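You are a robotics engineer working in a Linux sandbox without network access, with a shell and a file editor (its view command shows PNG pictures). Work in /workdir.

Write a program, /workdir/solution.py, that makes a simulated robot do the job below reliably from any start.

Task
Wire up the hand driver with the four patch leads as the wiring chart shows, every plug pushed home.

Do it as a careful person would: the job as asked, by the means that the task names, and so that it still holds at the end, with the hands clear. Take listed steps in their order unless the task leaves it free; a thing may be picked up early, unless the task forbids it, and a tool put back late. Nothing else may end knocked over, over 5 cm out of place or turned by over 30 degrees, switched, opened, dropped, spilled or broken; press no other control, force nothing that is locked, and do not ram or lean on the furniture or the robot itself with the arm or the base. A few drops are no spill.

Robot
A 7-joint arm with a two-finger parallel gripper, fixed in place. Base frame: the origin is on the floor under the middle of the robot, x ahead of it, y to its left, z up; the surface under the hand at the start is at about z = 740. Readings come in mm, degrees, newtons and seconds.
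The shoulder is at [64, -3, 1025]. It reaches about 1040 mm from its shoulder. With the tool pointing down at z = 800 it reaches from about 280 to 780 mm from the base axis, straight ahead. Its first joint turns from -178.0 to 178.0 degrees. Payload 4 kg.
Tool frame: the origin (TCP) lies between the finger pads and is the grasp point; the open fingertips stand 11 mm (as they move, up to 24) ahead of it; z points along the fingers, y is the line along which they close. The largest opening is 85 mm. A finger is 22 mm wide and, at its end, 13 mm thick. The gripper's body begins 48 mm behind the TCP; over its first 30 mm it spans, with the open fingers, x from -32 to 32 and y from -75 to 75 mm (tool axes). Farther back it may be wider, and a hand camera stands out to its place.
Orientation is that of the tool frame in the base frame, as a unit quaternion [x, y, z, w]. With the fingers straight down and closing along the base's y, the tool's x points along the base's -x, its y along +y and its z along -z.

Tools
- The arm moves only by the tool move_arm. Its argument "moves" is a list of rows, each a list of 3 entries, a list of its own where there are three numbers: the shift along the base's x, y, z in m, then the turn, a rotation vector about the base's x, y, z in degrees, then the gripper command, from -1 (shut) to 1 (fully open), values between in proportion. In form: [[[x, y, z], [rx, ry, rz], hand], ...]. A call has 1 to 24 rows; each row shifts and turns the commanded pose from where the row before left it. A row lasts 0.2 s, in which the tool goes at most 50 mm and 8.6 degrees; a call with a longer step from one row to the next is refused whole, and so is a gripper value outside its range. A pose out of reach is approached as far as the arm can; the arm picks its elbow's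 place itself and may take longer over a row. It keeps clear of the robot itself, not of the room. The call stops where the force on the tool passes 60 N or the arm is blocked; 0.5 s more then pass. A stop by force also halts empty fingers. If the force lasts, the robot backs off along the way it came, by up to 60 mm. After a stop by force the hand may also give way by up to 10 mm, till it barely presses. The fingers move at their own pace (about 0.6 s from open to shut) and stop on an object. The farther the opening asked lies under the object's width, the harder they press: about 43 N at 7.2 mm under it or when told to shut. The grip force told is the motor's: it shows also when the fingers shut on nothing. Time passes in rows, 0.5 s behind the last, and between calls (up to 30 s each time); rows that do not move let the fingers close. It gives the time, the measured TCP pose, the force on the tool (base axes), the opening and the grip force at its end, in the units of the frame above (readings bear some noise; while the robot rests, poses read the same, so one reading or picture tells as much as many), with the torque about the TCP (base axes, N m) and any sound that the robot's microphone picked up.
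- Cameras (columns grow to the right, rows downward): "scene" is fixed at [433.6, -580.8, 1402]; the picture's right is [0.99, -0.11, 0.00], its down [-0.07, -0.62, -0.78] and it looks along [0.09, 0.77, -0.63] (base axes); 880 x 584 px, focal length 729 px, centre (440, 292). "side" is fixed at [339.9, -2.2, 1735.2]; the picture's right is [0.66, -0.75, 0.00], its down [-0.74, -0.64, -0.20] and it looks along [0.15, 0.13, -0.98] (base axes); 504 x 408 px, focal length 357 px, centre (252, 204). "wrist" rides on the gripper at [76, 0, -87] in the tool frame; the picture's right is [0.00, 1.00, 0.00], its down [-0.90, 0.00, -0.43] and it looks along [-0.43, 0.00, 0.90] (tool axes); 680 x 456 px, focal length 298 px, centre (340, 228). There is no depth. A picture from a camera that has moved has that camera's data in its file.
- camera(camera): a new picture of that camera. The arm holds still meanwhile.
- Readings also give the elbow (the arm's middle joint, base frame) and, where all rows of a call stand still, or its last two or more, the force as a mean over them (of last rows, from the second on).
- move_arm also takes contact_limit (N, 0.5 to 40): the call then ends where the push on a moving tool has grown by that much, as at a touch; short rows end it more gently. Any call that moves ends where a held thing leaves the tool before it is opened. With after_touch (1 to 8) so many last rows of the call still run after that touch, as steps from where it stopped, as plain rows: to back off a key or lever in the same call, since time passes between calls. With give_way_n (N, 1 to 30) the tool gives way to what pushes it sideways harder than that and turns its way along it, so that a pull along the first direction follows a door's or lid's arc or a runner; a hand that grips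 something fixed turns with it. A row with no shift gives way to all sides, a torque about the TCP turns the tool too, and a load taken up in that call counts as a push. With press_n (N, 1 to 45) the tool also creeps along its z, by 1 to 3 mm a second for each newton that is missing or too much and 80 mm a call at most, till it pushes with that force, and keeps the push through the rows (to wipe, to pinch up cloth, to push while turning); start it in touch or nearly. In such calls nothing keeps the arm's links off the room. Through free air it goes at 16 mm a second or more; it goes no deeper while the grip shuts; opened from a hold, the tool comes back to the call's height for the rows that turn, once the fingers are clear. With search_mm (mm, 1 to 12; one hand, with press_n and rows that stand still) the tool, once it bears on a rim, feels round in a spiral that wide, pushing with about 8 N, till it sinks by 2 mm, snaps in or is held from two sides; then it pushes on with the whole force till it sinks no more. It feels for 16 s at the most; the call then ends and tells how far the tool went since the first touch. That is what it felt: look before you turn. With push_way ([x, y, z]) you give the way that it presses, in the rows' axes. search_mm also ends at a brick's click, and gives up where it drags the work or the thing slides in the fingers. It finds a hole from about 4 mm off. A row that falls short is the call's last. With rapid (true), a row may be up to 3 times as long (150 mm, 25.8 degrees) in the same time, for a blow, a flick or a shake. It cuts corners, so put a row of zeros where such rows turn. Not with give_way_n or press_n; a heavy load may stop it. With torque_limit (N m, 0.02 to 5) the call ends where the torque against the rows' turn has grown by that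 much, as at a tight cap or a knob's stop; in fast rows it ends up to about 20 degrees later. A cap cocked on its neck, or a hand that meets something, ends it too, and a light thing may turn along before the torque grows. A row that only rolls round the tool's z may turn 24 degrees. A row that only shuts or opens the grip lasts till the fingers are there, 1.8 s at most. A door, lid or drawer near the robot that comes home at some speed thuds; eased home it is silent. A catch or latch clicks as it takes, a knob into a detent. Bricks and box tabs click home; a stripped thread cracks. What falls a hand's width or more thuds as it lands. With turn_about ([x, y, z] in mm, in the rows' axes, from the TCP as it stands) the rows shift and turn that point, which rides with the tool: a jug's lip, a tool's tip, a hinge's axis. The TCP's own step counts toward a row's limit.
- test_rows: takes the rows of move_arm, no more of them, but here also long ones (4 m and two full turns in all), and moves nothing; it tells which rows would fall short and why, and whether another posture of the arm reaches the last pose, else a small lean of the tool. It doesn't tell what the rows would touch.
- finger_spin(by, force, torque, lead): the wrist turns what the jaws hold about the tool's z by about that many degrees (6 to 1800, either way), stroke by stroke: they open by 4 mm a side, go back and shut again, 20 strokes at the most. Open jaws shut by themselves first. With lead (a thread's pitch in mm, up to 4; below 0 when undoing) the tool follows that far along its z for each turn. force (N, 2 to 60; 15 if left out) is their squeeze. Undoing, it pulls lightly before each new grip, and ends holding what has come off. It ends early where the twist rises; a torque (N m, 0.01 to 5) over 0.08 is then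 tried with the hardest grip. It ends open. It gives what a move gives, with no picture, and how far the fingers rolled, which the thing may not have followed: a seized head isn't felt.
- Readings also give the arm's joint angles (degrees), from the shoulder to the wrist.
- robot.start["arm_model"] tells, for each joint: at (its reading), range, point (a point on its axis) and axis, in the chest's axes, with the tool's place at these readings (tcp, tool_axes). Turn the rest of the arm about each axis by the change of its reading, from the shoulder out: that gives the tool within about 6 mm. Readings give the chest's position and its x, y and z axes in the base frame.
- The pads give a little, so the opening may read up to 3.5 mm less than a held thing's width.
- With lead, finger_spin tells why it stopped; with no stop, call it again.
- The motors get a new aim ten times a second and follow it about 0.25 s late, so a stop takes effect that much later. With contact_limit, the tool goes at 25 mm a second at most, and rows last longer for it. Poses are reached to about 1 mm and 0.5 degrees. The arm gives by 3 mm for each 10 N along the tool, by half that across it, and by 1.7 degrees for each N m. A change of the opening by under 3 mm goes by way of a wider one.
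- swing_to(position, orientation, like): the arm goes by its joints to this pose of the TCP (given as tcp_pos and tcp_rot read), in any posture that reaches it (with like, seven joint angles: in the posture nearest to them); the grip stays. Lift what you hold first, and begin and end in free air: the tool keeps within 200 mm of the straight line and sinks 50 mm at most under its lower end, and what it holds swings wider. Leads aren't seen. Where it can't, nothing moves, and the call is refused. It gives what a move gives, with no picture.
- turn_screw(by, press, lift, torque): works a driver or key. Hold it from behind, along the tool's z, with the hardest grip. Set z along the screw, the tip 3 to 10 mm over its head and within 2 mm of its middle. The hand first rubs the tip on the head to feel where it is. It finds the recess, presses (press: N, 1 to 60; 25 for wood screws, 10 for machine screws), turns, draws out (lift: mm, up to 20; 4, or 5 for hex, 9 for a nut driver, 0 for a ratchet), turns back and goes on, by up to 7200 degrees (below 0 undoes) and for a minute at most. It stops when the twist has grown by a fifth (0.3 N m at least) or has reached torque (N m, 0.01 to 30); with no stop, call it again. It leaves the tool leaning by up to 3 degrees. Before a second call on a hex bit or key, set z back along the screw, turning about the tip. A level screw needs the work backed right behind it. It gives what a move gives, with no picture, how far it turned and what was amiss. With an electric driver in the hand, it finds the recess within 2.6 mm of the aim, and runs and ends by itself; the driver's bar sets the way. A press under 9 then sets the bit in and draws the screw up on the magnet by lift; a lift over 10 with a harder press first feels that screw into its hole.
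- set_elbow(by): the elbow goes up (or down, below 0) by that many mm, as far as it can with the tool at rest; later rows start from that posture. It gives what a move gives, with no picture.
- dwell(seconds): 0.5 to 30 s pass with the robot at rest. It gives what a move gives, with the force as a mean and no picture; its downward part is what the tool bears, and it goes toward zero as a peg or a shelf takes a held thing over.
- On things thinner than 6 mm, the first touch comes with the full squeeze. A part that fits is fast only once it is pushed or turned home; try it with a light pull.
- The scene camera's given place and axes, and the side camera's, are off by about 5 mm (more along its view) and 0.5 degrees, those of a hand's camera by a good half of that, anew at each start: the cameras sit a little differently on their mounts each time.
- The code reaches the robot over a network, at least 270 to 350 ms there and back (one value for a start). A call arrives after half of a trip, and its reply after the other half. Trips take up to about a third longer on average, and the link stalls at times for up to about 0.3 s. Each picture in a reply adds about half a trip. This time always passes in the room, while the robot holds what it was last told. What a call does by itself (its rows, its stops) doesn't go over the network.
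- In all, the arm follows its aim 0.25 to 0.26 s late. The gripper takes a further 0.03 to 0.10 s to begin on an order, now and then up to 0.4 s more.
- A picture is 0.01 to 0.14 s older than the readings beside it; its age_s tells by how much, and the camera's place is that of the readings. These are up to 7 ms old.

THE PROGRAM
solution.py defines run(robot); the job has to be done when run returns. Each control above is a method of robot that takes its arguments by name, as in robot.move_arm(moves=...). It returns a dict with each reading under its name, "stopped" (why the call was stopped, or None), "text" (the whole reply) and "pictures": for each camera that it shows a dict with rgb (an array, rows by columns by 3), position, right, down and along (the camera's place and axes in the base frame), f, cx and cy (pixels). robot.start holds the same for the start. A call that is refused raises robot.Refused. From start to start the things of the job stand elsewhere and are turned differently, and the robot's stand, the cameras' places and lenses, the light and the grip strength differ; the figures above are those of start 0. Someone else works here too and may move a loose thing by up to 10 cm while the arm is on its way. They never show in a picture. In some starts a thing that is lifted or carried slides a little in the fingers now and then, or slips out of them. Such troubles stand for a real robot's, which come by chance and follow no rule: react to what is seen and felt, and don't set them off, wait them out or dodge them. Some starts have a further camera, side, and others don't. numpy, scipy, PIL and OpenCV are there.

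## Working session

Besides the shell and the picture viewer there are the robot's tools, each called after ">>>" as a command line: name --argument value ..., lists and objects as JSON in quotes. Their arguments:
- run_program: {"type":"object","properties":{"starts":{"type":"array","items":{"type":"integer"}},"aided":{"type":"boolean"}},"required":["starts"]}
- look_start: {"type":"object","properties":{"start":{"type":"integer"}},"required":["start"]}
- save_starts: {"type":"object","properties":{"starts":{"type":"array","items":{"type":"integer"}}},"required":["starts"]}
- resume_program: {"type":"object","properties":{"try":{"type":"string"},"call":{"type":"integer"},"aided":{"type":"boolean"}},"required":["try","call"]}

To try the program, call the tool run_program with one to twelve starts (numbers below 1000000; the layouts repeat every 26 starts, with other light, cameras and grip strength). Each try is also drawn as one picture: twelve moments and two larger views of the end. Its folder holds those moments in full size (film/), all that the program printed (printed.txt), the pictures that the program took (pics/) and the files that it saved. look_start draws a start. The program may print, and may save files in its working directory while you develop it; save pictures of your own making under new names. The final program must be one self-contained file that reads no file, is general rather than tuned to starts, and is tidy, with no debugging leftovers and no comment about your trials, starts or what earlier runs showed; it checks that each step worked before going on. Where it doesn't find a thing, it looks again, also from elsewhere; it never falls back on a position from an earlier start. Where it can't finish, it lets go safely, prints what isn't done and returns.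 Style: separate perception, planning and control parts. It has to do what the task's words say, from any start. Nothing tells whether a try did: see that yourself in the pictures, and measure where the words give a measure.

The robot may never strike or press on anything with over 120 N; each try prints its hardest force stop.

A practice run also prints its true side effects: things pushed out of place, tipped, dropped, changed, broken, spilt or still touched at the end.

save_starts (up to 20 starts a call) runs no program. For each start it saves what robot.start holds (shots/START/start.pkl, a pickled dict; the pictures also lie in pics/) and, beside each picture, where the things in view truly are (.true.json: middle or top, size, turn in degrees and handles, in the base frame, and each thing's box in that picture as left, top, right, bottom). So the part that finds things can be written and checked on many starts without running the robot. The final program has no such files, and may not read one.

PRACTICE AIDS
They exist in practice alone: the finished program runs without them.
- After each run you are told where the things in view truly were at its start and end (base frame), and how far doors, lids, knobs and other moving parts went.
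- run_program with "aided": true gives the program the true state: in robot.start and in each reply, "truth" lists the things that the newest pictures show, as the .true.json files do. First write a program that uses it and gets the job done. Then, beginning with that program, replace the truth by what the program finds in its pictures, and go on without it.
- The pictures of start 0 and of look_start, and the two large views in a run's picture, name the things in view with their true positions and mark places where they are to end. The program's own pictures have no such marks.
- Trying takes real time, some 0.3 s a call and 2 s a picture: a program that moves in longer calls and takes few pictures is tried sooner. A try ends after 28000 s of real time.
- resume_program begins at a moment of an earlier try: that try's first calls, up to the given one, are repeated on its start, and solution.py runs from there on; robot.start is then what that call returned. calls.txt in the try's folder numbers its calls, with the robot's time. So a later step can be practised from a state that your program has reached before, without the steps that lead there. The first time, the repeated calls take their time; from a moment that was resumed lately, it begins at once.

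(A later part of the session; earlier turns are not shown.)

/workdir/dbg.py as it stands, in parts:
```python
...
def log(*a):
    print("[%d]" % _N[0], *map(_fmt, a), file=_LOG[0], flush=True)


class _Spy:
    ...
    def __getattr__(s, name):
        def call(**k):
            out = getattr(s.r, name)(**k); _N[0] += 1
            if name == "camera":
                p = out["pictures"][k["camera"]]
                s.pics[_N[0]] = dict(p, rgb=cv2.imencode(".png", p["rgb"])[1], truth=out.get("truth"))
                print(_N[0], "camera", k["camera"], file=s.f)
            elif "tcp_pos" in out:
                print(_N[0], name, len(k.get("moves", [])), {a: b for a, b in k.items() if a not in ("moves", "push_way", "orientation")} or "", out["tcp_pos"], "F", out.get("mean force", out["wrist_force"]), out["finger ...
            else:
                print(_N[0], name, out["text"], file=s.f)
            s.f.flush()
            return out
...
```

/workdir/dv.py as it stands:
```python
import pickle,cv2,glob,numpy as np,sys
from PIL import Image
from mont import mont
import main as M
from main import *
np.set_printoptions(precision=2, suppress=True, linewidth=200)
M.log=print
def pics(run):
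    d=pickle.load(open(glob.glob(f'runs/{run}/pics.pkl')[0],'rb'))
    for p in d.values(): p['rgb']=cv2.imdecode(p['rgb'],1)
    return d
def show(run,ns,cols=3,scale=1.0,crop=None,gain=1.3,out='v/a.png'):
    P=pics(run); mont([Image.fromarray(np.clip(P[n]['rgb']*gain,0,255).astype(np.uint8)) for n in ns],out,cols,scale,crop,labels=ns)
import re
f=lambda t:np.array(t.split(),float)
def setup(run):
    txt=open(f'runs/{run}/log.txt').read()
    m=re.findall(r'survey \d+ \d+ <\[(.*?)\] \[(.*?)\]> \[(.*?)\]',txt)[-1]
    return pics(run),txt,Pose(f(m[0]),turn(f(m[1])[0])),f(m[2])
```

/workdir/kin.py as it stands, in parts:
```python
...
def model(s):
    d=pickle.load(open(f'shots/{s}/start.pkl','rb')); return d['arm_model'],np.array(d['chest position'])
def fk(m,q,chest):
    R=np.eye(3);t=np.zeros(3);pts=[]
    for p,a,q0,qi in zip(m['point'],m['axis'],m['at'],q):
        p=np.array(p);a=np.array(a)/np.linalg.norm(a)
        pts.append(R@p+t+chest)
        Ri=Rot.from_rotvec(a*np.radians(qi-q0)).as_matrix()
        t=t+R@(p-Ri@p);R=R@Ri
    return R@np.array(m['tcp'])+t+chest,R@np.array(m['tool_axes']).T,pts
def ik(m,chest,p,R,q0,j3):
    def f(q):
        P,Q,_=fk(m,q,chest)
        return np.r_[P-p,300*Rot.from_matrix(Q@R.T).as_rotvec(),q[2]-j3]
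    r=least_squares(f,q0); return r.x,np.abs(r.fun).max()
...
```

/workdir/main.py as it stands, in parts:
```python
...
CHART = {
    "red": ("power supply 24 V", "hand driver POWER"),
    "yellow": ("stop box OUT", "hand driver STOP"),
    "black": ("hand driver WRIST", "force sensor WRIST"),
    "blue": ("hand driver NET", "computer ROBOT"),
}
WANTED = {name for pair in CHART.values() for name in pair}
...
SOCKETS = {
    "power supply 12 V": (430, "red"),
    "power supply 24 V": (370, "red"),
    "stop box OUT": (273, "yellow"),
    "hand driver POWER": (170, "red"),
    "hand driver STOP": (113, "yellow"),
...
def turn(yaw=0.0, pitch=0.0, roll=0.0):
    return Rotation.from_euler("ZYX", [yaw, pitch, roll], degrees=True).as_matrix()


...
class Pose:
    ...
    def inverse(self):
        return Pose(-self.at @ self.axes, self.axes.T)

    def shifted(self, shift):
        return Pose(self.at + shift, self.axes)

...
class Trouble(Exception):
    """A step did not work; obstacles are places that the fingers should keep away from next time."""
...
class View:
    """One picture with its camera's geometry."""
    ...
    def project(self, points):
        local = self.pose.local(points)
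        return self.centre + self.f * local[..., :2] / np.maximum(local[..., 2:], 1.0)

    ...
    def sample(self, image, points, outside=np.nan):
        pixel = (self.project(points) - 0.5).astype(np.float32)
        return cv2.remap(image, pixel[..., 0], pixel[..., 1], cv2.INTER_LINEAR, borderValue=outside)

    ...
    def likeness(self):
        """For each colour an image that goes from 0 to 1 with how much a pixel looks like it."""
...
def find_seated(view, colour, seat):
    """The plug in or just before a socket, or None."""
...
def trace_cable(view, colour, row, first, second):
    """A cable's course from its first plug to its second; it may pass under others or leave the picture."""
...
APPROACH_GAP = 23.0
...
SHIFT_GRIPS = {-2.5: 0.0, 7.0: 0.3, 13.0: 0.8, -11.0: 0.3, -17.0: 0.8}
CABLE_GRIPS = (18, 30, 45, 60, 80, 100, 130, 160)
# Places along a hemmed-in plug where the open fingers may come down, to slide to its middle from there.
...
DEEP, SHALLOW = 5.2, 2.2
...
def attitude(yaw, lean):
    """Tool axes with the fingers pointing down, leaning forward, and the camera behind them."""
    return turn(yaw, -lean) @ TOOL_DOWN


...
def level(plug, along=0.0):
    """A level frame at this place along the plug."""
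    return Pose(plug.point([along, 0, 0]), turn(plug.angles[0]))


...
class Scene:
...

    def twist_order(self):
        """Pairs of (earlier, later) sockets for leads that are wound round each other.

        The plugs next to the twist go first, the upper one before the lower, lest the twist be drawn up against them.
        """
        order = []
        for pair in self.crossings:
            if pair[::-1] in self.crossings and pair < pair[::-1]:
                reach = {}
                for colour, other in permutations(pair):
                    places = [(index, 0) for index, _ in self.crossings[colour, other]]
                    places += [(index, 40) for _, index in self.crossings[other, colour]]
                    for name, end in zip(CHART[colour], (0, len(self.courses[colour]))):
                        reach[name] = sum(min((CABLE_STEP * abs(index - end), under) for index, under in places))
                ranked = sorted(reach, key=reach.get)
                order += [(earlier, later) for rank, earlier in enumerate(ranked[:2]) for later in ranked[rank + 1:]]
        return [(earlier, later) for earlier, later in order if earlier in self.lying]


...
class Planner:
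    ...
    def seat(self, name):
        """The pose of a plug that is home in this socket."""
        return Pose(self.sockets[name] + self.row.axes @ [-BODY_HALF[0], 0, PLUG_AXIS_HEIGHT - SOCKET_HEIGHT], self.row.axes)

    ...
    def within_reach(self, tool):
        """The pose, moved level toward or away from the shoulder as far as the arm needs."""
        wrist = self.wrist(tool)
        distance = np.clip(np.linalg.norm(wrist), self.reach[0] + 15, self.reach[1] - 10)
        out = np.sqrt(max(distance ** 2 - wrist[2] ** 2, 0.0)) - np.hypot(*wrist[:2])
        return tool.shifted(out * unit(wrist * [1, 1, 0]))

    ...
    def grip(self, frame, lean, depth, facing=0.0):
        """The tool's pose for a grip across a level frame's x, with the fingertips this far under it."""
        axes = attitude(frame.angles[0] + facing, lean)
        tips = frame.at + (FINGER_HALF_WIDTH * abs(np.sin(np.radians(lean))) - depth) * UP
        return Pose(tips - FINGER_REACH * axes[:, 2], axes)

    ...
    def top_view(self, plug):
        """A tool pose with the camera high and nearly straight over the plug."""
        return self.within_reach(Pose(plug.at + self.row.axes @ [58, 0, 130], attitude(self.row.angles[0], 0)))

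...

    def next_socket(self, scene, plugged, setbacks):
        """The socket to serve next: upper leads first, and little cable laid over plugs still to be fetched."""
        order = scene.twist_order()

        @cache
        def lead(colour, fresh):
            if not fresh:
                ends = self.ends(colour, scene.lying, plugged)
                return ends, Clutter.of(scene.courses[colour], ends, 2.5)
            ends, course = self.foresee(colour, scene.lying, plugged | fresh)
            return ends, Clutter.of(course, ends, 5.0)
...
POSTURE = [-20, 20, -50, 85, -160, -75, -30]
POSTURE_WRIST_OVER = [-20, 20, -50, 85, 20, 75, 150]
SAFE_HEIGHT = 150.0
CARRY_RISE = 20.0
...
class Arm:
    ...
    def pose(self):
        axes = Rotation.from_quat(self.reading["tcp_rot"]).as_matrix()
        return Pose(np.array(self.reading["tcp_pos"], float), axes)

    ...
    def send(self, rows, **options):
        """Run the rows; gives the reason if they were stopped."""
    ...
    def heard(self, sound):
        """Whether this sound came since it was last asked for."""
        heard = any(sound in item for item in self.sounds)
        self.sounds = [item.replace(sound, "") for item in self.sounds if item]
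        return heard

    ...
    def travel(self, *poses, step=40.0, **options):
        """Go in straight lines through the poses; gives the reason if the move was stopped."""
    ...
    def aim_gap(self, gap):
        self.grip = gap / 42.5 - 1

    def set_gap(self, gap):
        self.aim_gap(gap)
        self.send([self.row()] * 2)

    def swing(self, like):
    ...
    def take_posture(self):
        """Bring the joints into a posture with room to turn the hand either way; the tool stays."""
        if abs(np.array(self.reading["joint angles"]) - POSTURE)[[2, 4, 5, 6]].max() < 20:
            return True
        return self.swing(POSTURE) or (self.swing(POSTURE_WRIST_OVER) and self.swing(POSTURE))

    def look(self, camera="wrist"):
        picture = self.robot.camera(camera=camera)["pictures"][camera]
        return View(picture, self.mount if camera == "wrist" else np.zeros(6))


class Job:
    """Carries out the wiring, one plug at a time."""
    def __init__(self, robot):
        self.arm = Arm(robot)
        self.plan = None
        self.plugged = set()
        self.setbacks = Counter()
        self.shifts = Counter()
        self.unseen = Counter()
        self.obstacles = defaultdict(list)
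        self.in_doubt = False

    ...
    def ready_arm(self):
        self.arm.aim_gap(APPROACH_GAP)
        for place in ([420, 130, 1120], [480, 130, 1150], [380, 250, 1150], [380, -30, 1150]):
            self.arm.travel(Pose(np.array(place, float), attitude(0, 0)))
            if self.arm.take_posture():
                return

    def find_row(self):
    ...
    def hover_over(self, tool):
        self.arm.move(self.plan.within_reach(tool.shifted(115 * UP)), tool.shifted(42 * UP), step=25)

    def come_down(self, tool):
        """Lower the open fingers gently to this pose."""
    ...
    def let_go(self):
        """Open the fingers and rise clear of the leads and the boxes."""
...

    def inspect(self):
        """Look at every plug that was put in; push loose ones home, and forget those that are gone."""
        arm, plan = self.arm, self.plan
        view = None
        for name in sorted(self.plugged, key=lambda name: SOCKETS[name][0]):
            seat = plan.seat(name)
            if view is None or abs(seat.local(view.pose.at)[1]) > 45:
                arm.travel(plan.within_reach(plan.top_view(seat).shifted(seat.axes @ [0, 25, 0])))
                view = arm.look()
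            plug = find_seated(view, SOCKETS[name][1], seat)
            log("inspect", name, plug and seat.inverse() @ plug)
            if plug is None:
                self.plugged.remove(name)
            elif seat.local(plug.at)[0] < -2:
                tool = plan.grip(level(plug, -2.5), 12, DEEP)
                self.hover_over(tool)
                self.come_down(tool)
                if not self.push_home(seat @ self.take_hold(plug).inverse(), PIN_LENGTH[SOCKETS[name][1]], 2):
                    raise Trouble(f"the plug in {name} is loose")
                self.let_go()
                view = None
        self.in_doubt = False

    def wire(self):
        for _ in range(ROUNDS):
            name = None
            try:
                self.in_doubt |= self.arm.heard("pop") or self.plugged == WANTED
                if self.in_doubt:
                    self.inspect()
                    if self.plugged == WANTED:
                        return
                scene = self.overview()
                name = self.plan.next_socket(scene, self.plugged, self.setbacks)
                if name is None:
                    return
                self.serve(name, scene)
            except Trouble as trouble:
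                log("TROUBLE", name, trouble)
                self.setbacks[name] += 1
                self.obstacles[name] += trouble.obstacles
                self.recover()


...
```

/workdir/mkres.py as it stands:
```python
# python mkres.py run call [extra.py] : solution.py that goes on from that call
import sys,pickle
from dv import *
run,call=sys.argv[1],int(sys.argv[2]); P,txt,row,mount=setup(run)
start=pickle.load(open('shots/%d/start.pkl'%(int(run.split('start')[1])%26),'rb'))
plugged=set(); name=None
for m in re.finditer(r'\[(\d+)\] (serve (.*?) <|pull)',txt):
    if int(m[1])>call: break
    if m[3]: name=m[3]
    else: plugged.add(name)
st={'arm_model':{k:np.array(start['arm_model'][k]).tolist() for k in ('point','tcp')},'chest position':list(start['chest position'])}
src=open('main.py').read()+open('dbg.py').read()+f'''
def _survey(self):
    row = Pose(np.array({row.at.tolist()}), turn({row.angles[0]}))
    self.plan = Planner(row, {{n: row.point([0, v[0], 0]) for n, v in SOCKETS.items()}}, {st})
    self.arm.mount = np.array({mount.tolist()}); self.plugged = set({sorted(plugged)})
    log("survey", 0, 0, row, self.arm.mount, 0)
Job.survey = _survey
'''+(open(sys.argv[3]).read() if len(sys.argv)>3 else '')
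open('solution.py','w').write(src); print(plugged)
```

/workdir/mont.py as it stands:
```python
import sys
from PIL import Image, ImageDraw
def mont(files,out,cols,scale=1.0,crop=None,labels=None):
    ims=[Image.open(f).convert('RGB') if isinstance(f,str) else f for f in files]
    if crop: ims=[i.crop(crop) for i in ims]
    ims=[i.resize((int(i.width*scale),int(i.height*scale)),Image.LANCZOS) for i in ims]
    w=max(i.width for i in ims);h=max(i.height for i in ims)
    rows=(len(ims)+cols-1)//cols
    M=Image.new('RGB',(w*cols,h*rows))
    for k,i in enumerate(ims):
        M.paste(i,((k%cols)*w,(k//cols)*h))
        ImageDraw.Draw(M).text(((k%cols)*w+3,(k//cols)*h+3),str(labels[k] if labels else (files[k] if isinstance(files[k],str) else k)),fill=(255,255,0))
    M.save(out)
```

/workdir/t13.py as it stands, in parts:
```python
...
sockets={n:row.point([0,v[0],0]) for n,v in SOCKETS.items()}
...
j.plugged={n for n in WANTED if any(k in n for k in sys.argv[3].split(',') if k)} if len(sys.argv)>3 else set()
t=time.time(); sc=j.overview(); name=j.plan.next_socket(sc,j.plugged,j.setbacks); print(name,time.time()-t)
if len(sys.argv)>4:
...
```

```bash
cd /workdir && cat > t15.py <<'EOF'
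from kin import *
import main as M
np.set_printoptions(precision=0, suppress=True, linewidth=200)
m,c=model(0); print(np.array(m['point']), m['tcp'])
for p,lean in [((420,130,1120),0),((500,130,1080),45),((540,130,1080),55),((520,130,1040),40),((520,130,1000),35),((560,130,1100),60),((500,130,1000),30),((520,130,1120),55)]:
  for j3 in (-50,0):
    q,e=ik(m,c,np.array(p,float),M.attitude(0,lean),[-20,20,j3,85,20,60,150],j3)
    q2=q+[0,0,0,0,-180,-2*q[5],-180]
    path=np.array([fk(m,q+(q2-q)*t,c)[0] for t in np.linspace(0,1,21)])-p
    print(p,lean,q,round(e,1),'dev %.0f sink %.0f'%(np.linalg.norm(path,axis=1).max(),-path[:,2].min()),'max x',round(path[:,0].max()+p[0]))
EOF
python t15.py
```

```text
[[  60.    0. -128.]
 [  64.   -3.    0.]
 [ 105.   46.  201.]
 [ 134.  103.  401.]
 [ 232.  275.  337.]
 [ 285.  361.  304.]
 [ 285.  361.  137.]] [285.0, 360.8, -5.5]
(420, 130, 1120) 0 [-18.  15. -50.  81.  11.  89. 149.] 0.0 dev 435 sink -0 max x 720
(420, 130, 1120) 0 [ 20.   9.  -0.  83.   0.  88. 160.] 0.0 dev 431 sink -0 max x 727
(500, 130, 1080) 45 [-23.  -3. -50. 119.  40.  27. 122.] 0.0 dev 144 sink 6 max x 552
(500, 130, 1080) 45 [ 30.  -3.  -0. 121.  46.  30. 116.] 0.0 dev 158 sink 10 max x 551
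(540, 130, 1080) 55 [-19.   4. -50. 124.  87.  27.  77.] 0.0 dev 145 sink 47 max x 552
(540, 130, 1080) 55 [ 30.   1.   0. 126. -95. -24. 257.] 0.0 dev 128 sink 43 max x 551
(520, 130, 1040) 40 [-20.   7. -50. 117.  50.  31. 113.] 0.0 dev 164 sink 10 max x 577
(520, 130, 1040) 40 [ 26.   3.  -0. 119.  40.  26. 123.] 0.0 dev 141 sink 4 max x 579
(520, 130, 1000) 35 [-18.  13. -50. 117.  54.  33. 110.] 0.0 dev 176 sink 10 max x 584
(520, 130, 1000) 35 [ 24.   8.   0. 119.  35.  25. 128.] 0.0 dev 133 sink 2 max x 587
(560, 130, 1100) 60 [-18.   5. -50. 124.  99.  30.  67.] 0.0 dev 158 sink 67 max x 567
(560, 130, 1100) 60 [ 29.   2.   0. 125.  98.  25.  66.] 0.0 dev 135 sink 60 max x 566
(500, 130, 1000) 30 [-19.  12. -50. 115.  41.  36. 122.] 0.0 dev 194 sink 4 max x 590
(500, 130, 1000) 30 [ 24.   7.   0. 117.  24.  31. 138.] 0.0 dev 165 sink 0 max x 596
(520, 130, 1120) 55 [-24.  -6. -50. 121.  58.  22. 104.] 0.0 dev 116 sink 17 max x 544
(520, 130, 1120) 55 [ 32.  -5.  -0. 122. 247. -28. -84.] 0.0 dev 150 sink 29 max x 543
```

```bash
cd /workdir && python - <<'EOF'
s=open('main.py').read()
def R(a,b,n=1):
    global s
    assert s.count(a)==n,(s.count(a),a)
    s=s.replace(a,b)
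R('''POSTURE_WRIST_OVER = [-20, 20, -50, 85, 20, 75, 150]
''','''# With the hand nearly in line with the forearm, the wrist can turn over in little room.
FOLDED, FOLDED_WRIST_OVER = [-23, -3, -50, 119, -140, -27, -58], [-23, -3, -50, 119, 40, 27, 122]
''')
R('''        if abs(np.array(self.reading["joint angles"]) - POSTURE)[[2, 4, 5, 6]].max() < 20:
            return True
        return self.swing(POSTURE) or (self.swing(POSTURE_WRIST_OVER) and self.swing(POSTURE))
''','''        return abs(np.array(self.reading["joint angles"]) - POSTURE)[[2, 4, 5, 6]].max() < 20 or self.swing(POSTURE)
''')
R('''        self.arm.aim_gap(APPROACH_GAP)
        for place in ([420, 130, 1120], [480, 130, 1150], [380, 250, 1150], [380, -30, 1150]):
            self.arm.travel(Pose(np.array(place, float), attitude(0, 0)))
            if self.arm.take_posture():
                return
''','''        """Turn the wrist over, high above the table, so that its last joint is far from its stops."""
        arm = self.arm
        arm.aim_gap(APPROACH_GAP)
        for place, lean in (([500, 130, 1080], 45), ([520, 100, 1120], 55), ([420, 130, 1120], 0)):
            arm.travel(Pose(np.array(place, float), attitude(0, lean)))
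            if arm.swing(FOLDED) or (arm.swing(FOLDED_WRIST_OVER) and arm.swing(FOLDED)):
                return
''')
open('main.py','w').write(s)
d=open('dbg.py').read()
d=d.replace('out["finger_gap"], np.round','out["finger_gap"], out["grip_force"], np.round')
open('dbg.py','w').write(d)
EOF
cat main.py dbg.py > solution.py; cat >> solution.py <<'EOF'
def _run(robot):
    job = Job(robot); job.ready_arm(); a = job.arm
    j1 = a.reading["joint angles"]
    a.travel(Pose(np.array([440, 130, 1100.]), attitude(0, 12)))
    a.set_gap(0)
    print(np.round(j1), np.round(a.reading["joint angles"]), a.reading["grip_force"])
EOF
```

```text
(no output)
```

>>> run_program --starts '[32,36,23,31,21]'

```text
start 32: the program ran to its end; ended at 17 s after 4 calls; force stops 0; side effects: none; picture: runs/010_start32/film.png
truly, at the start (base frame, mm): red patch lead middle [415.0, 349.0, 743.0]; red plug middle [524.0, 410.0, 748.0], turned -84.0 degrees; red plug middle [534.0, 311.0, 748.0], turned -84.0 degrees; yellow patch lead middle [438.0, 226.0, 743.0]; yellow plug middle [569.0, 257.0, 748.0], turned -99.0 degrees; yellow plug middle [554.0, 158.0, 748.0], turned -99.0 degrees; black patch lead middle [434.0, 14.0, 744.0]; black plug middle [548.0, 69.0, 748.0], turned -88.0 degrees; black plug middle [553.0, -31.0, 748.0], turned -87.0 degrees; blue patch lead middle [347.0, -63.0, 743.0]; blue plug middle [463.0, -10.0, 748.0], turned -91.0 degrees; blue plug middle [462.0, -111.0, 748.0], turned -91.0 degrees
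truly, at the end (base frame, mm): red patch lead middle [415.0, 349.0, 743.0]; red plug middle [524.0, 410.0, 748.0], turned -84.0 degrees; red plug middle [534.0, 311.0, 748.0], turned -84.0 degrees; yellow patch lead middle [438.0, 226.0, 743.0]; yellow plug middle [569.0, 257.0, 748.0], turned -99.0 degrees; yellow plug middle [554.0, 158.0, 748.0], turned -99.0 degrees; black patch lead middle [434.0, 14.0, 744.0]; black plug middle [548.0, 69.0, 748.0], turned -88.0 degrees; black plug middle [553.0, -31.0, 748.0], turned -87.0 degrees; blue patch lead middle [347.0, -63.0, 743.0]; blue plug middle [463.0, -10.0, 748.0], turned -91.0 degrees; blue plug middle [462.0, -111.0, 748.0], turned -91.0 degrees
[ -21.   -3.  -48.  119. -140.  -28.  -57.] [ -16.    7.  -44.   93. -169.  -72.  -30.] 24.5

start 36: the program ran to its end; ended at 16 s after 4 calls; force stops 0; side effects: none; picture: runs/010_start36/film.png
truly, at the start (base frame, mm): red patch lead middle [277.0, 320.0, 744.0]; red plug middle [401.0, 321.0, 748.0], turned -113.0 degrees; red plug middle [362.0, 229.0, 748.0], turned -113.0 degrees; yellow patch lead middle [345.0, 220.0, 743.0]; yellow plug middle [472.0, 264.0, 748.0], turned -93.0 degrees; yellow plug middle [467.0, 164.0, 748.0], turned -93.0 degrees; black patch lead middle [354.0, 18.0, 744.0]; black plug middle [426.0, 113.0, 748.0], turned -54.0 degrees; black plug middle [485.0, 32.0, 748.0], turned -54.0 degrees; blue patch lead middle [300.0, 14.0, 743.0]; blue plug middle [416.0, 64.0, 748.0], turned -90.0 degrees; blue plug middle [416.0, -36.0, 748.0], turned -90.0 degrees
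truly, at the end (base frame, mm): red patch lead middle [277.0, 320.0, 744.0]; red plug middle [401.0, 321.0, 748.0], turned -113.0 degrees; red plug middle [362.0, 229.0, 748.0], turned -113.0 degrees; yellow patch lead middle [345.0, 220.0, 743.0]; yellow plug middle [472.0, 264.0, 748.0], turned -93.0 degrees; yellow plug middle [467.0, 164.0, 748.0], turned -93.0 degrees; black patch lead middle [354.0, 18.0, 744.0]; black plug middle [426.0, 113.0, 748.0], turned -54.0 degrees; black plug middle [485.0, 32.0, 748.0], turned -54.0 degrees; blue patch lead middle [300.0, 14.0, 743.0]; blue plug middle [416.0, 64.0, 748.0], turned -90.0 degrees; blue plug middle [416.0, -36.0, 748.0], turned -90.0 degrees
[ -18.   -3.  -45.  120. -139.  -27.  -59.] [ -14.    6.  -40.   93. -170.  -71.  -28.] 17.5

start 23: the program ran to its end; ended at 24 s after 4 calls; force stops 0; side effects: none; picture: runs/010_start23/film.png
truly, at the start (base frame, mm): red patch lead middle [413.0, 518.0, 743.0]; red plug middle [530.0, 560.0, 748.0], turned -94.0 degrees; red plug middle [523.0, 460.0, 748.0], turned -94.0 degrees; yellow patch lead middle [349.0, 286.0, 743.0]; yellow plug middle [454.0, 369.0, 748.0], turned -74.0 degrees; yellow plug middle [482.0, 273.0, 748.0], turned -74.0 degrees; black patch lead middle [397.0, 167.0, 743.0]; black plug middle [512.0, 219.0, 748.0], turned -89.0 degrees; black plug middle [514.0, 119.0, 748.0], turned -89.0 degrees; blue patch lead middle [360.0, 13.0, 743.0]; blue plug middle [477.0, 60.0, 748.0], turned -92.0 degrees; blue plug middle [475.0, -40.0, 748.0], turned -92.0 degrees
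truly, at the end (base frame, mm): red patch lead middle [413.0, 518.0, 743.0]; red plug middle [530.0, 560.0, 748.0], turned -94.0 degrees; red plug middle [523.0, 460.0, 748.0], turned -94.0 degrees; yellow patch lead middle [349.0, 286.0, 743.0]; yellow plug middle [454.0, 369.0, 748.0], turned -74.0 degrees; yellow plug middle [482.0, 273.0, 748.0], turned -74.0 degrees; black patch lead middle [397.0, 167.0, 743.0]; black plug middle [512.0, 219.0, 748.0], turned -89.0 degrees; black plug middle [514.0, 119.0, 748.0], turned -89.0 degrees; blue patch lead middle [360.0, 13.0, 743.0]; blue plug middle [477.0, 60.0, 748.0], turned -92.0 degrees; blue plug middle [475.0, -40.0, 748.0], turned -92.0 degrees
[ -15.   -2.  -43.  119. -140.  -28.  -58.] [ -13.    6.  -39.   93. -170.  -71.  -28.] 20.1

start 31: the program ran to its end; ended at 16 s after 4 calls; force stops 0; side effects: none; picture: runs/010_start31/film.png
truly, at the start (base frame, mm): red patch lead middle [358.0, 372.0, 743.0]; red plug middle [482.0, 387.0, 748.0], turned -106.0 degrees; red plug middle [454.0, 292.0, 748.0], turned -106.0 degrees; yellow patch lead middle [481.0, 218.0, 744.0]; yellow plug middle [576.0, 318.0, 748.0], turned -64.0 degrees; yellow plug middle [611.0, 225.0, 748.0], turned -63.0 degrees; black patch lead middle [495.0, 113.0, 744.0]; black plug middle [599.0, 175.0, 748.0], turned -85.0 degrees; black plug middle [621.0, 80.0, 748.0], turned -83.0 degrees; blue patch lead middle [418.0, 104.0, 744.0]; blue plug middle [557.0, 119.0, 748.0], turned -99.0 degrees; blue plug middle [504.0, 35.0, 748.0], turned -100.0 degrees
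truly, at the end (base frame, mm): red patch lead middle [358.0, 372.0, 743.0]; red plug middle [482.0, 387.0, 748.0], turned -106.0 degrees; red plug middle [454.0, 292.0, 748.0], turned -106.0 degrees; yellow patch lead middle [481.0, 218.0, 744.0]; yellow plug middle [576.0, 318.0, 748.0], turned -64.0 degrees; yellow plug middle [611.0, 225.0, 748.0], turned -63.0 degrees; black patch lead middle [495.0, 113.0, 744.0]; black plug middle [599.0, 175.0, 748.0], turned -85.0 degrees; black plug middle [621.0, 80.0, 748.0], turned -83.0 degrees; blue patch lead middle [418.0, 104.0, 744.0]; blue plug middle [557.0, 119.0, 748.0], turned -99.0 degrees; blue plug middle [504.0, 35.0, 748.0], turned -100.0 degrees
[ -25.   -3.  -52.  119. -140.  -27.  -58.] [ -16.    6.  -43.   93. -170.  -72.  -29.] 28.2

start 21: the program ran to its end; ended at 17 s after 4 calls; force stops 0; side effects: none; picture: runs/010_start21/film.png
truly, at the start (base frame, mm): red patch lead middle [358.0, 362.0, 743.0]; red plug middle [470.0, 417.0, 748.0], turned -88.0 degrees; red plug middle [474.0, 317.0, 748.0], turned -88.0 degrees; yellow patch lead middle [402.0, 239.0, 744.0]; yellow plug middle [532.0, 275.0, 748.0], turned -96.0 degrees; yellow plug middle [521.0, 175.0, 748.0], turned -96.0 degrees; black patch lead middle [378.0, 179.0, 743.0]; black plug middle [499.0, 219.0, 748.0], turned -95.0 degrees; black plug middle [490.0, 119.0, 748.0], turned -95.0 degrees; blue patch lead middle [426.0, -164.0, 743.0]; blue plug middle [506.0, -67.0, 748.0], turned -63.0 degrees; blue plug middle [552.0, -156.0, 748.0], turned -63.0 degrees
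truly, at the end (base frame, mm): red patch lead middle [358.0, 362.0, 743.0]; red plug middle [470.0, 417.0, 748.0], turned -88.0 degrees; red plug middle [474.0, 317.0, 748.0], turned -88.0 degrees; yellow patch lead middle [402.0, 239.0, 744.0]; yellow plug middle [532.0, 275.0, 748.0], turned -96.0 degrees; yellow plug middle [521.0, 175.0, 748.0], turned -96.0 degrees; black patch lead middle [378.0, 179.0, 743.0]; black plug middle [499.0, 219.0, 748.0], turned -95.0 degrees; black plug middle [490.0, 119.0, 748.0], turned -95.0 degrees; blue patch lead middle [426.0, -164.0, 743.0]; blue plug middle [506.0, -67.0, 748.0], turned -63.0 degrees; blue plug middle [552.0, -156.0, 748.0], turned -63.0 degrees
[ -21.   -3.  -49.  119. -139.  -28.  -58.] [ -17.    7.  -44.   92. -170.  -72.  -29.] 31.7
```

```bash
cd /workdir && grep "serve\| plan " runs/009_start31/log.txt | sed 's/((.*)) {/{/; s/((hand.*//' | cut -c1-210; python -c "
from dv import *
import re
P,txt,row,mount=setup('009_start31')
ns=[int(n) for n in re.findall(r'\[(\d+)\] lying',txt)]
print(ns)
show('009_start31',ns[2:8]+ns[9:12],3,1.5,(180,60,520,290))
"
```

```text
[27] plan (8.48, computer ROBOT) {('yellow', 'black'): [(81, 38)], ('black', 'yellow'): [(26, 93)], ('blue', 'black'): [(33, 47)]} 
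[29] serve computer ROBOT <[502.2  34.3 747.7] [-10.  -0.  -0.]> Grip(landing=-2.5, along=-2.5, lean=12) hindrance 0.25
[46] plan (2.69, stop box OUT) {('yellow', 'black'): [(82, 38)], ('blue', 'black'): [(15, 96)]} ()
[48] serve stop box OUT <[566.7 312.5 747.7] [26.1 -0.  -0. ]> Grip(landing=-2.5, along=-2.5, lean=12) hindrance 0.00
[65] plan (15.15, hand driver NET) {('yellow', 'black'): [(104, 19)], ('black', 'yellow'): [(7, 115)], ('blue', 'black'): [(12, 99)]} 
[67] serve hand driver NET <[559.1 109.  747.7] [39.4 -0.  -0. ]> Grip(landing=-2.5, along=-2.5, lean=12) hindrance 0.00
[84] plan (14.68, hand driver WRIST) {('yellow', 'black'): [(104, 18)], ('black', 'yellow'): [(7, 115)], ('blue', 'black'): [(34, 110)]} 
[86] serve hand driver WRIST <[595.1 189.2 747.7] [-19.6   0.    0. ]> Grip(landing=1.0, along=1.0, lean=12) hindrance 8.58
[95] plan (14.67, hand driver STOP) {('yellow', 'black'): [(107, 14)], ('black', 'yellow'): [(5, 116)], ('blue', 'black'): [(34, 110)]} 
[97] serve hand driver STOP <[594.8 206.5 747.7] [16.7 -0.  -0. ]> Grip(landing=-2.5, along=-2.5, lean=12) hindrance 8.00
[107] plan (15.94, force sensor WRIST) {('yellow', 'black'): [(98, 21)], ('black', 'yellow'): [(6, 113)], ('blue', 'black'): [(32, 112)]} 
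[109] serve force sensor WRIST <[618.9  79.2 747.7] [ 0.1 -0.  -0. ]> Grip(landing=-2.5, along=-2.5, lean=12) hindrance 0.05
[126] plan (15.13, hand driver WRIST) {('yellow', 'black'): [(112, 8)], ('blue', 'black'): [(50, 78)]} ()
[128] serve hand driver WRIST <[596.7 217.6 747.7] [-0.8 -0.  -0. ]> Grip(landing=-36.0, along=-2.5, lean=12) hindrance 9.85
[138] plan (7.69, hand driver POWER) {('blue', 'black'): [(63, 78)]} ()
[140] serve hand driver POWER <[453.9 290.3 747.7] [-15.9  -0.    0. ]> Grip(landing=-2.5, along=-2.5, lean=12) hindrance 0.00
[158] plan (7.76, power supply 24 V) {('red', 'yellow'): [(71, 83)], ('blue', 'black'): [(63, 79)]} ()
[160] serve power supply 24 V <[497.2 402.9 747.7] [50.4  0.   0. ]> Grip(landing=-2.5, along=-2.5, lean=25) hindrance 0.00
[179] plan (11.41, hand driver STOP) {('red', 'yellow'): [(86, 44)], ('yellow', 'black'): [(107, 11)], ('black', 'yellow'): [(4, 114)], ('blue', 'black'): [(63, 79)]} 
[181] serve hand driver STOP <[598.6 226.8 747.7] [45.4 -0.  -0. ]> Grip(landing=13.0, along=-2.5, lean=12) hindrance 3.84
[200] plan (17.31, hand driver WRIST) {('red', 'yellow'): [(78, 47)], ('yellow', 'black'): [(107, 11)], ('black', 'yellow'): [(3, 114)], ('blue', 'black'): [(46, 78)]} 
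[202] serve hand driver WRIST <[633.4 211.6 747.7] [-13.5   0.    0. ]> Grip(landing=1.0, along=1.0, lean=12) hindrance 16.34
[211] plan (9.44, hand driver WRIST) {('red', 'yellow'): [(92, 41)], ('blue', 'black'): [(60, 78)]} ()
[213] serve hand driver WRIST <[578.2 190.7 747.7] [-9.1  0.  -0. ]> Grip(landing=-7.0, along=-7.0, lean=12) hindrance 9.54
[223] plan (1.35, hand driver WRIST) {('red', 'yellow'): [(79, 46)], ('blue', 'black'): [(74, 81)]} ()
[225] serve hand driver WRIST <[546.  168.2 747.7] [27.4 -0.   0. ]> Grip(landing=-2.5, along=-2.5, lean=12) hindrance 0.00
[27, 46, 65, 84, 95, 107, 126, 138, 158, 179, 200, 211, 223]
```

View /workdir/v/a.png

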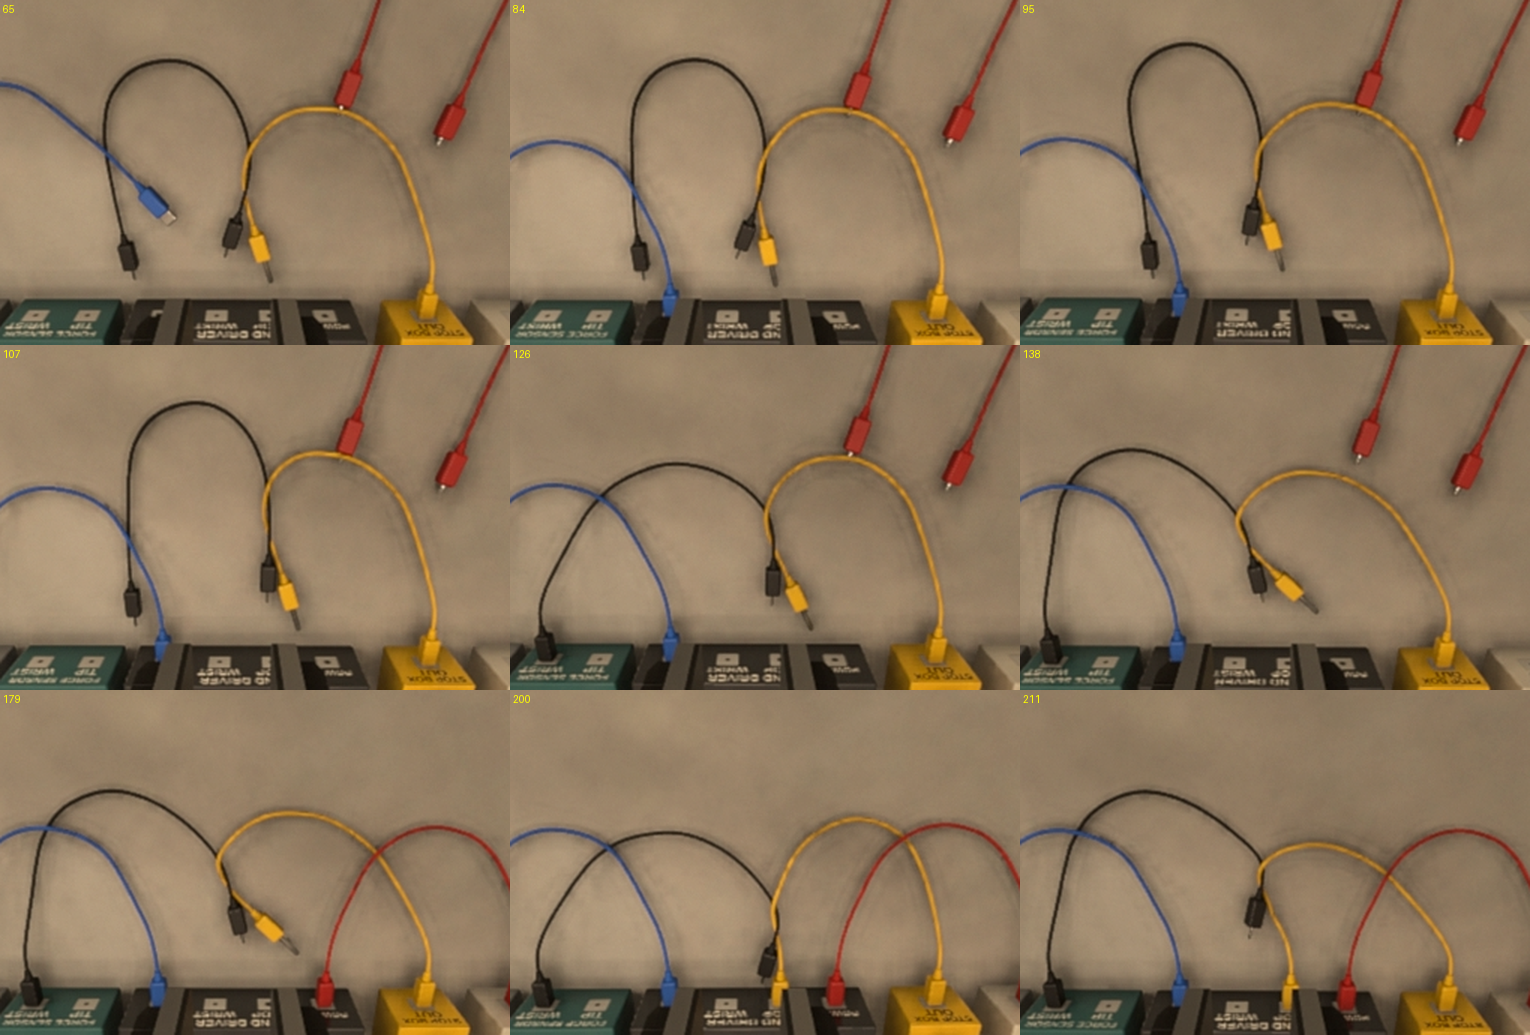

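```bash
cd /workdir && cat > t16.py <<'EOF'
from dv import *
def scene_at(run,n,P,txt,row,mount):
    v=View(P[n],mount)
    L=[l for l in txt.splitlines() if l.startswith('[%d] lying'%n)][0]
    ly=[(c,Pose(f(a),turn(f(b)[0]))) for c,a,b in re.findall(r'\((\w+), <\[(.*?)\] \[(.*?)\]>',L)]
    co={}
    for c in CHART:
        ps=[p for k,p in ly if k==c]
        if len(ps)==2: co[c]=trace_cable(v,c,row,*ps)
    return v,co
if __name__=='__main__':
  run='009_start31'; S=setup(run); ims=[]
  for n in (27,46):
    v,co=scene_at(run,n,*S); a,b=co['black'],co['yellow']
    d,near=cKDTree(v.project(b)).query(v.project(a))
    i=np.nonzero(d<4)[0]
    la=v.sample(v.likeness['black'],a[None],0.)[0]; lb=v.sample(v.likeness['yellow'],b[None],0.)[0]
    print(n,i[0],i[-1]); print(d[i].round(1)); print(la[i].round(1)); print(lb[near[i]].round(1))
    K=8; im=cv2.resize(np.clip(v.rgb*1.3,0,255).astype(np.uint8),None,fx=K,fy=K,interpolation=cv2.INTER_CUBIC)
    for cc,col in ((a,(0,255,0)),(b,(255,0,255))):
        for q in v.project(cc): cv2.circle(im,tuple((q*K).astype(int)),2,col,-1)
    c=v.project(a[i].mean(0)).astype(int); ims.append(Image.fromarray(im[(c[1]-40)*K:(c[1]+40)*K,(c[0]-20)*K:(c[0]+20)*K]))
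  mont(ims,'v/a.png',2,1,None,labels=[27,46])
EOF
python t16.py
```

```text
27 21 41
[3.6 2.8 2.  1.1 0.7 1.5 1.9 2.  2.  2.5 2.9 3.1 3.2 3.2 3.  2.6 1.9 1.1 1.2 2.4 3.9]
[0.6 0.3 0.4 0.4 0.1 0.5 0.4 0.4 0.6 0.4 0.7 0.7 0.7 0.7 0.8 0.4 0.5 0.  0.  0.  0. ]
[0.5 0.7 0.9 0.7 0.4 0.4 0.4 0.8 1.  1.  1.  0.9 0.8 0.9 1.  1.  1.  1.  1.  0.9 0.9]
46 20 42
[3.7 2.9 2.1 1.6 1.4 1.1 0.6 1.3 1.5 1.6 2.  2.6 2.7 2.4 2.1 2.1 2.  1.4 0.7 0.4 1.4 2.6 3.9]
[0.7 0.5 0.5 0.2 0.1 0.3 0.5 0.4 0.3 0.6 0.3 0.7 0.6 0.7 0.5 0.7 0.4 0.5 0.  0.  0.  0.  0.2]
[0.6 0.7 0.9 0.9 0.8 0.3 0.2 0.5 0.9 1.  1.  1.  0.9 1.  1.  1.  1.  1.  1.  1.  0.9 0.9 0.9]
```

View /workdir/v/a.png

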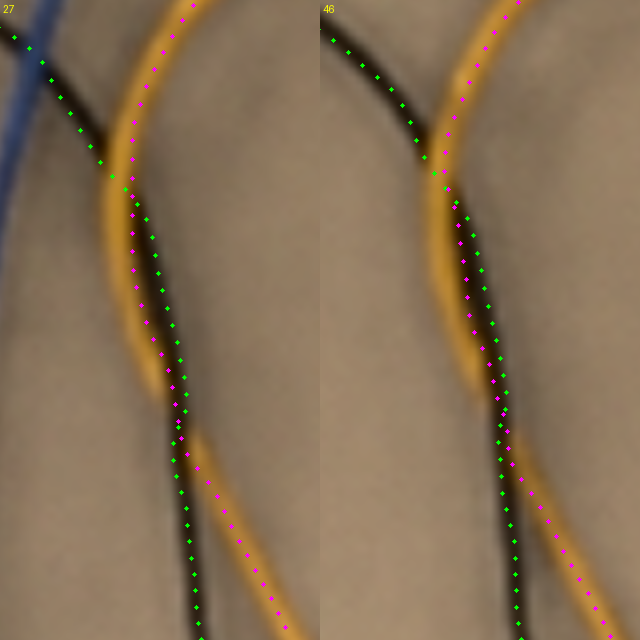

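```bash
cd /workdir && python - <<'EOF'
s=open('main.py').read()
def R(a,b,n=1):
    global s
    assert s.count(a)==n,(s.count(a),a)
    s=s.replace(a,b)
R('''    def twist_order(self):
        """Pairs of (earlier, later) sockets for leads that are wound round each other.
''','''    def twists(self):
        """For any two leads that are wound round each other, pairs of (earlier, later) sockets.
''')
R('''        order = []
        for pair in self.crossings:''','''        orders = {}
        for pair in self.crossings:''')
R('''                order += [(earlier, later) for rank, earlier in enumerate(ranked[:2]) for later in ranked[rank + 1:]]
        return [(earlier, later) for earlier, later in order if earlier in self.lying]
''','''                orders[pair] = [(earlier, later) for rank, earlier in enumerate(ranked[:2]) for later in ranked[rank + 1:]]
        return orders
''')
R("def next_socket(self, scene, plugged, setbacks):","def next_socket(self, scene, plugged, twists, setbacks):")
R("order = scene.twist_order()","order = [(earlier, later) for pairs in twists.values() for earlier, later in pairs if earlier in scene.lying]")
R('''                name = self.plan.next_socket(scene, self.plugged, self.setbacks)''','''                self.twists = scene.twists() | self.twists
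                name = self.plan.next_socket(scene, self.plugged, self.twists, self.setbacks)''')
R('''        self.setbacks = Counter()
''','''        self.twists = {}
        self.setbacks = Counter()
''')
R('''    def inspect(self):''','''    def press_from_behind(self, plug):
        """Push a loose plug home by its back, with the fingers shut on its boot."""
        tool = self.plan.grip(level(plug, BOOT_GRIP), 8, DEEP)
        self.hover_over(tool)
        self.come_down(tool)
        self.arm.set_gap(0)
        self.arm.send([self.arm.row()] * 10, press_n=28, push_way=self.ahead.tolist())
        self.let_go()

    def inspect(self):''')
R('''CABLE_GRIPS =''','''BOOT_GRIP = -28.0
CABLE_GRIPS =''')
open('main.py','w').write(s)
EOF
sed -i 's/j.plan.next_socket(sc,j.plugged,j.setbacks)/j.plan.next_socket(sc,j.plugged,sc.twists(),j.setbacks)/' t13.py
grep -h "pressed" runs/009_start*/log.txt | grep -c False; grep -h "pressed again" runs/009_start*/log.txt | grep -c True
cat > x1.py <<'EOF'
def _push_home(self, home, pin_length, search):
    arm, ahead = self.arm, self.ahead
    arm.heard("snap")
    prof = []
    arm.travel(home.shifted(-0.45 * pin_length * ahead), step=2, contact_limit=6)
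    arm.send([arm.row()] * 3)
    log("partial", pin_length, arm.pose.at - home.at, arm.force, arm.gap, arm.reading["grip_force"], arm.heard("snap"))
    self.let_go()
    name = min(WANTED, key=lambda n: np.linalg.norm(self.plan.sockets[n] - home.at)); seat = self.plan.seat(name)
    arm.travel(self.plan.within_reach(self.plan.top_view(seat).shifted(seat.axes @ [0, 25, 0])))
    plug = find_seated(arm.look(), SOCKETS[name][1], seat)
    log("seen", name, plug and seat.inverse() @ plug)
    if plug is None:
        raise Trouble("fell out")
    tool = self.plan.grip(level(plug, BOOT_GRIP), 8, DEEP)
    self.hover_over(tool); self.come_down(tool); arm.set_gap(0)
    log("boot", arm.gap, arm.force)
    for n in (6, 10, 14, 18, 22, 28):
        arm.send([arm.row()] * 8, press_n=n, push_way=ahead.tolist())
        sn = arm.heard("snap")
        log("behind", n, arm.pose.at - tool.at, arm.force, arm.gap, sn, arm.reading["stopped"])
    return True
Job.push_home = _push_home
EOF
python mkres.py 009_start36 27 x1.py
```

```text
14
14
set()
```

>>> resume_program --try "009_start36" --call 27

```text
start 36: the program ran to its end; ended at 3518 s after 1784 calls; force stops 0; side effects: none; picture: runs/011_start36/film.png
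truly, at the start (base frame, mm): red patch lead middle [277.0, 320.0, 744.0]; red plug middle [401.0, 321.0, 748.0], turned -113.0 degrees; red plug middle [362.0, 229.0, 748.0], turned -113.0 degrees; yellow patch lead middle [345.0, 220.0, 743.0]; yellow plug middle [472.0, 264.0, 748.0], turned -93.0 degrees; yellow plug middle [467.0, 164.0, 748.0], turned -93.0 degrees; black patch lead middle [354.0, 18.0, 744.0]; black plug middle [426.0, 113.0, 748.0], turned -54.0 degrees; black plug middle [485.0, 32.0, 748.0], turned -54.0 degrees; blue patch lead middle [300.0, 14.0, 743.0]; blue plug middle [416.0, 64.0, 748.0], turned -90.0 degrees; blue plug middle [416.0, -36.0, 748.0], turned -90.0 degrees
truly, at the end (base frame, mm): red patch lead middle [445.0, 342.0, 746.0]; red plug middle [553.0, 432.0, 765.0], turned -96.0 degrees; red plug middle [547.0, 231.0, 748.0], turned -114.0 degrees; yellow patch lead middle [450.0, 257.0, 757.0]; yellow plug middle [570.0, 338.0, 776.0], turned -90.0 degrees; yellow plug middle [570.0, 178.0, 776.0], turned -90.0 degrees; black patch lead middle [450.0, 30.0, 756.0]; black plug middle [555.0, 122.0, 775.0], turned -90.0 degrees; black plug middle [562.0, -67.0, 776.0], turned -90.0 degrees; blue patch lead middle [455.0, -38.0, 757.0]; blue plug middle [561.0, 65.0, 776.0], turned -89.0 degrees; blue plug middle [561.0, -142.0, 775.0], turned -91.0 degrees
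Not plugged in: hand driver POWER
```

```bash
cd /workdir; grep "serve\|partial\|seen \|boot\|behind\|TROUBLE" runs/011_start36/log.txt | sed 's/Grip.*//' | cut -c1-130 | awk '/behind/ && !/True/ && !/behind (6|28)/ {next} {print}' | head -64; grep -o "TROUBLE.*" runs/011_start36/log.txt | sort | uniq -c
```

```text
[4] serve hand driver POWER <[362.  227.8 746.7] [-22.8   0.    0. ]> 
[17] partial 10.00 [-6.54 -0.05 -0.5 ] [-3.92 -0.24  1.28] 15.90 20.40 False
[21] seen hand driver POWER <[-4.5 -0.7 -0. ] [ 3.8 -0.  -0. ]>
[26] boot 0.20 [ 0.28 -0.11 -0.03]
[27] behind 6 [19.58  0.1   0.4 ] [-0.29  0.09  0.11] 0.20 False None
[32] behind 28 [26.68  1.    2.9 ] [-27.38  -3.72  12.25] 0.20 False None
[38] serve hand driver STOP <[456.2 163.6 746.7] [-2.9  0.  -0. ]> 
[48] partial 30.00 [-16.34   0.15  -2.  ] [ 2.97  0.48 -4.58] 16.10 21.40 False
[52] seen hand driver STOP <[-16.1   0.2  -0. ] [-0.1 -0.  -0. ]>
[57] boot 0.00 [-0.94  0.5   2.17]
[58] behind 6 [ 2.14 -0.35  1.  ] [-4.92  0.58  3.54] 0.00 False None
[63] behind 28 [ 3.74  0.45 -1.3 ] [-26.87  -0.13   6.86] 0.00 False None
[69] serve force sensor WRIST <[483.1  30.2 746.7] [36.3  0.   0. ]> 
[82] partial 14.00 [-7.36 -0.13 -1.  ] [-2.95 -0.89 -1.89] 16.00 20.50 False
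[86] seen force sensor WRIST <[-6.8  0.6 -0. ] [-0.8 -0.  -0. ]>
[90] boot 0.00 [ 0.04 -0.04  0.28]
[91] behind 6 [ 2.46 -0.7   0.2 ] [-4.88  0.56  0.61] 0.00 False None
[96] behind 28 [ 3.96 -0.8  -3.3 ] [-27.22   1.36   4.1 ] 0.00 False None
[102] serve computer ROBOT <[413.9 -37.1 746.7] [ 0.6 -0.  -0. ]> 
[115] partial 13.00 [-8.02 -0.24 -0.4 ] [-3.92  0.1  -0.77] 16.10 21.00 False
[119] seen computer ROBOT <[-10.7   3.1  -0. ] [-3.5 -0.  -0. ]>
[123] boot 0.10 [ 0.12  0.05 -0.03]
[124] behind 6 [20.03 -0.32  0.  ] [ 0.02 -0.02  0.13] 0.10 False None
[129] behind 28 [40.23 -0.42 -0.2 ] [-27.23   1.88   8.77] 0.10 False None
[135] serve hand driver WRIST <[405.8  75.7 746.7] [78.  0.  0.]> 
[149] serve stop box OUT <[462.5 265.  746.7] [-8.8  0.   0. ]> 
[161] partial 30.00 [-15.19   0.17  -1.5 ] [-2.78 -2.04 -0.92] 16.10 20.70 False
[165] seen stop box OUT <[-14.9   0.3  -0. ] [-0.7 -0.  -0. ]>
[169] boot 8.20 [-0.57  0.1   0.26]
[170] behind 6 [ 2.27  0.41 -0.6 ] [-4.03 -0.27  0.56] 8.20 False None
[175] behind 28 [ 8.37  1.71 -1.4 ] [-26.18  -3.73   5.85] 9.20 False None
[181] serve hand driver NET <[458.   92.7 746.7] [35.6 -0.   0. ]> 
[194] partial 13.00 [-6.81 -0.09 -0.4 ] [-4.76 -0.18  0.91] 16.20 20.70 False
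[198] seen hand driver NET <[-5.2 -0.1 -0. ] [ 0.1 -0.  -0. ]>
[203] boot 8.70 [ 0.13  0.38 -0.29]
[204] behind 6 [ 0.21  0.17 -1.6 ] [-5.41  0.25  0.23] 8.70 False None
[207] behind 18 [ 6.01  0.87 -2.3 ] [-16.74   0.1    2.87] 8.70 True None
[209] behind 28 [ 8.41  1.07 -2.1 ] [-26.81   0.17   6.62] 9.50 False None
[215] serve power supply 24 V <[422.1 339.3 746.7] [43.4  0.   0. ]> 
[228] partial 10.00 [-10.12  -0.43  -1.1 ] [-0.17  0.19 -2.87] 16.10 21.20 False
[232] seen power supply 24 V <[-10.5  -1.9  -0. ] [ 6.4 -0.  -0. ]>
[236] boot 0.10 [0.19 0.03 0.12]
[237] behind 6 [21.2  -0.47 -0.2 ] [ 0.2  -0.02  0.09] 0.10 False None
[242] behind 28 [39.6  -0.27  0.1 ] [-27.31 -10.75   7.14] 0.10 False None
[248] serve hand driver WRIST <[401.1 111.8 746.7] [45.8  0.   0. ]> 
[260] partial 14.00 [-10.04  -0.41  -1.6 ] [-4.13 -1.71 -2.08] 16.10 21.00 False
[264] seen hand driver WRIST <[-9.1 -0.1  0. ] [ 0.9 -0.  -0. ]>
[269] boot 0.00 [-0.21 -0.27  0.14]
[270] behind 6 [ 2.21  0.06 -0.5 ] [-4.86  0.08  0.63] 0.00 False None
[275] behind 28 [ 6.11  0.26 -3.1 ] [-27.37  -0.56   4.05] 0.00 False None
[287] partial 14.00 [-3.73  0.6  -0.1 ] [ 1.78  2.72 -0.04] 16.20 21.20 False
[291] seen force sensor WRIST <[-3.6 -0.   0. ] [ 0.1 -0.   0. ]>
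[295] boot 0.10 [-1.42  0.28  2.17]
[296] behind 6 [2.56 0.26 1.9 ] [-4.35  0.08  4.83] 0.10 False None
[301] behind 28 [ 3.66 -0.24 -0.1 ] [-27.19   0.66   9.88] 0.10 False None
[312] partial 14.00 [-6.59  0.5  -0.09] [-1.71  3.82  0.88] 16.20 20.90 False
[316] seen hand driver WRIST <[-6.7  0.4  0. ] [-0.1 -0.   0. ]>
[321] boot 0.10 [-0.12  0.17  0.04]
[322] behind 6 [2.5  0.25 0.  ] [-4.72  0.12  0.86] 0.10 False None
[327] behind 28 [ 3.9   0.65 -3.  ] [-27.28  -0.76   4.42] 0.10 False None
[338] partial 30.00 [-14.66   0.1    0.2 ] [-3.58  0.92  1.31] 16.10 20.90 False
[342] seen hand driver STOP <[-14.9  -0.1  -0. ] [-0.3  0.  -0. ]>
[346] boot 8.50 [ 0.16  0.06 -0.09]
[347] behind 6 [ 2.83  0.85 -0.1 ] [-4.63 -0.21  0.84] 8.50 False None
     12 TROUBLE None the fingers did not close on the plug alone
      1 TROUBLE computer ROBOT the fingers met something on the way down
      6 TROUBLE hand driver POWER fell out
      1 TROUBLE hand driver POWER stopped in row 1: the force on the tool changed by as much as was asked; the commanded pose now lies on the row's line, as far along as the tool got
      1 TROUBLE hand driver POWER the plug has slid in the fingers
      4 TROUBLE power supply 24 V fell out
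      2 TROUBLE power supply 24 V stopped in row 1: the force on the tool changed by as much as was asked; the commanded pose now lies on the row's line, as far along as the tool got
      4 TROUBLE power supply 24 V the fingers met something on the way down
      2 TROUBLE power supply 24 V the plug has slid in the fingers
      6 TROUBLE power supply 24 V the plug is no longer where it was seen
```

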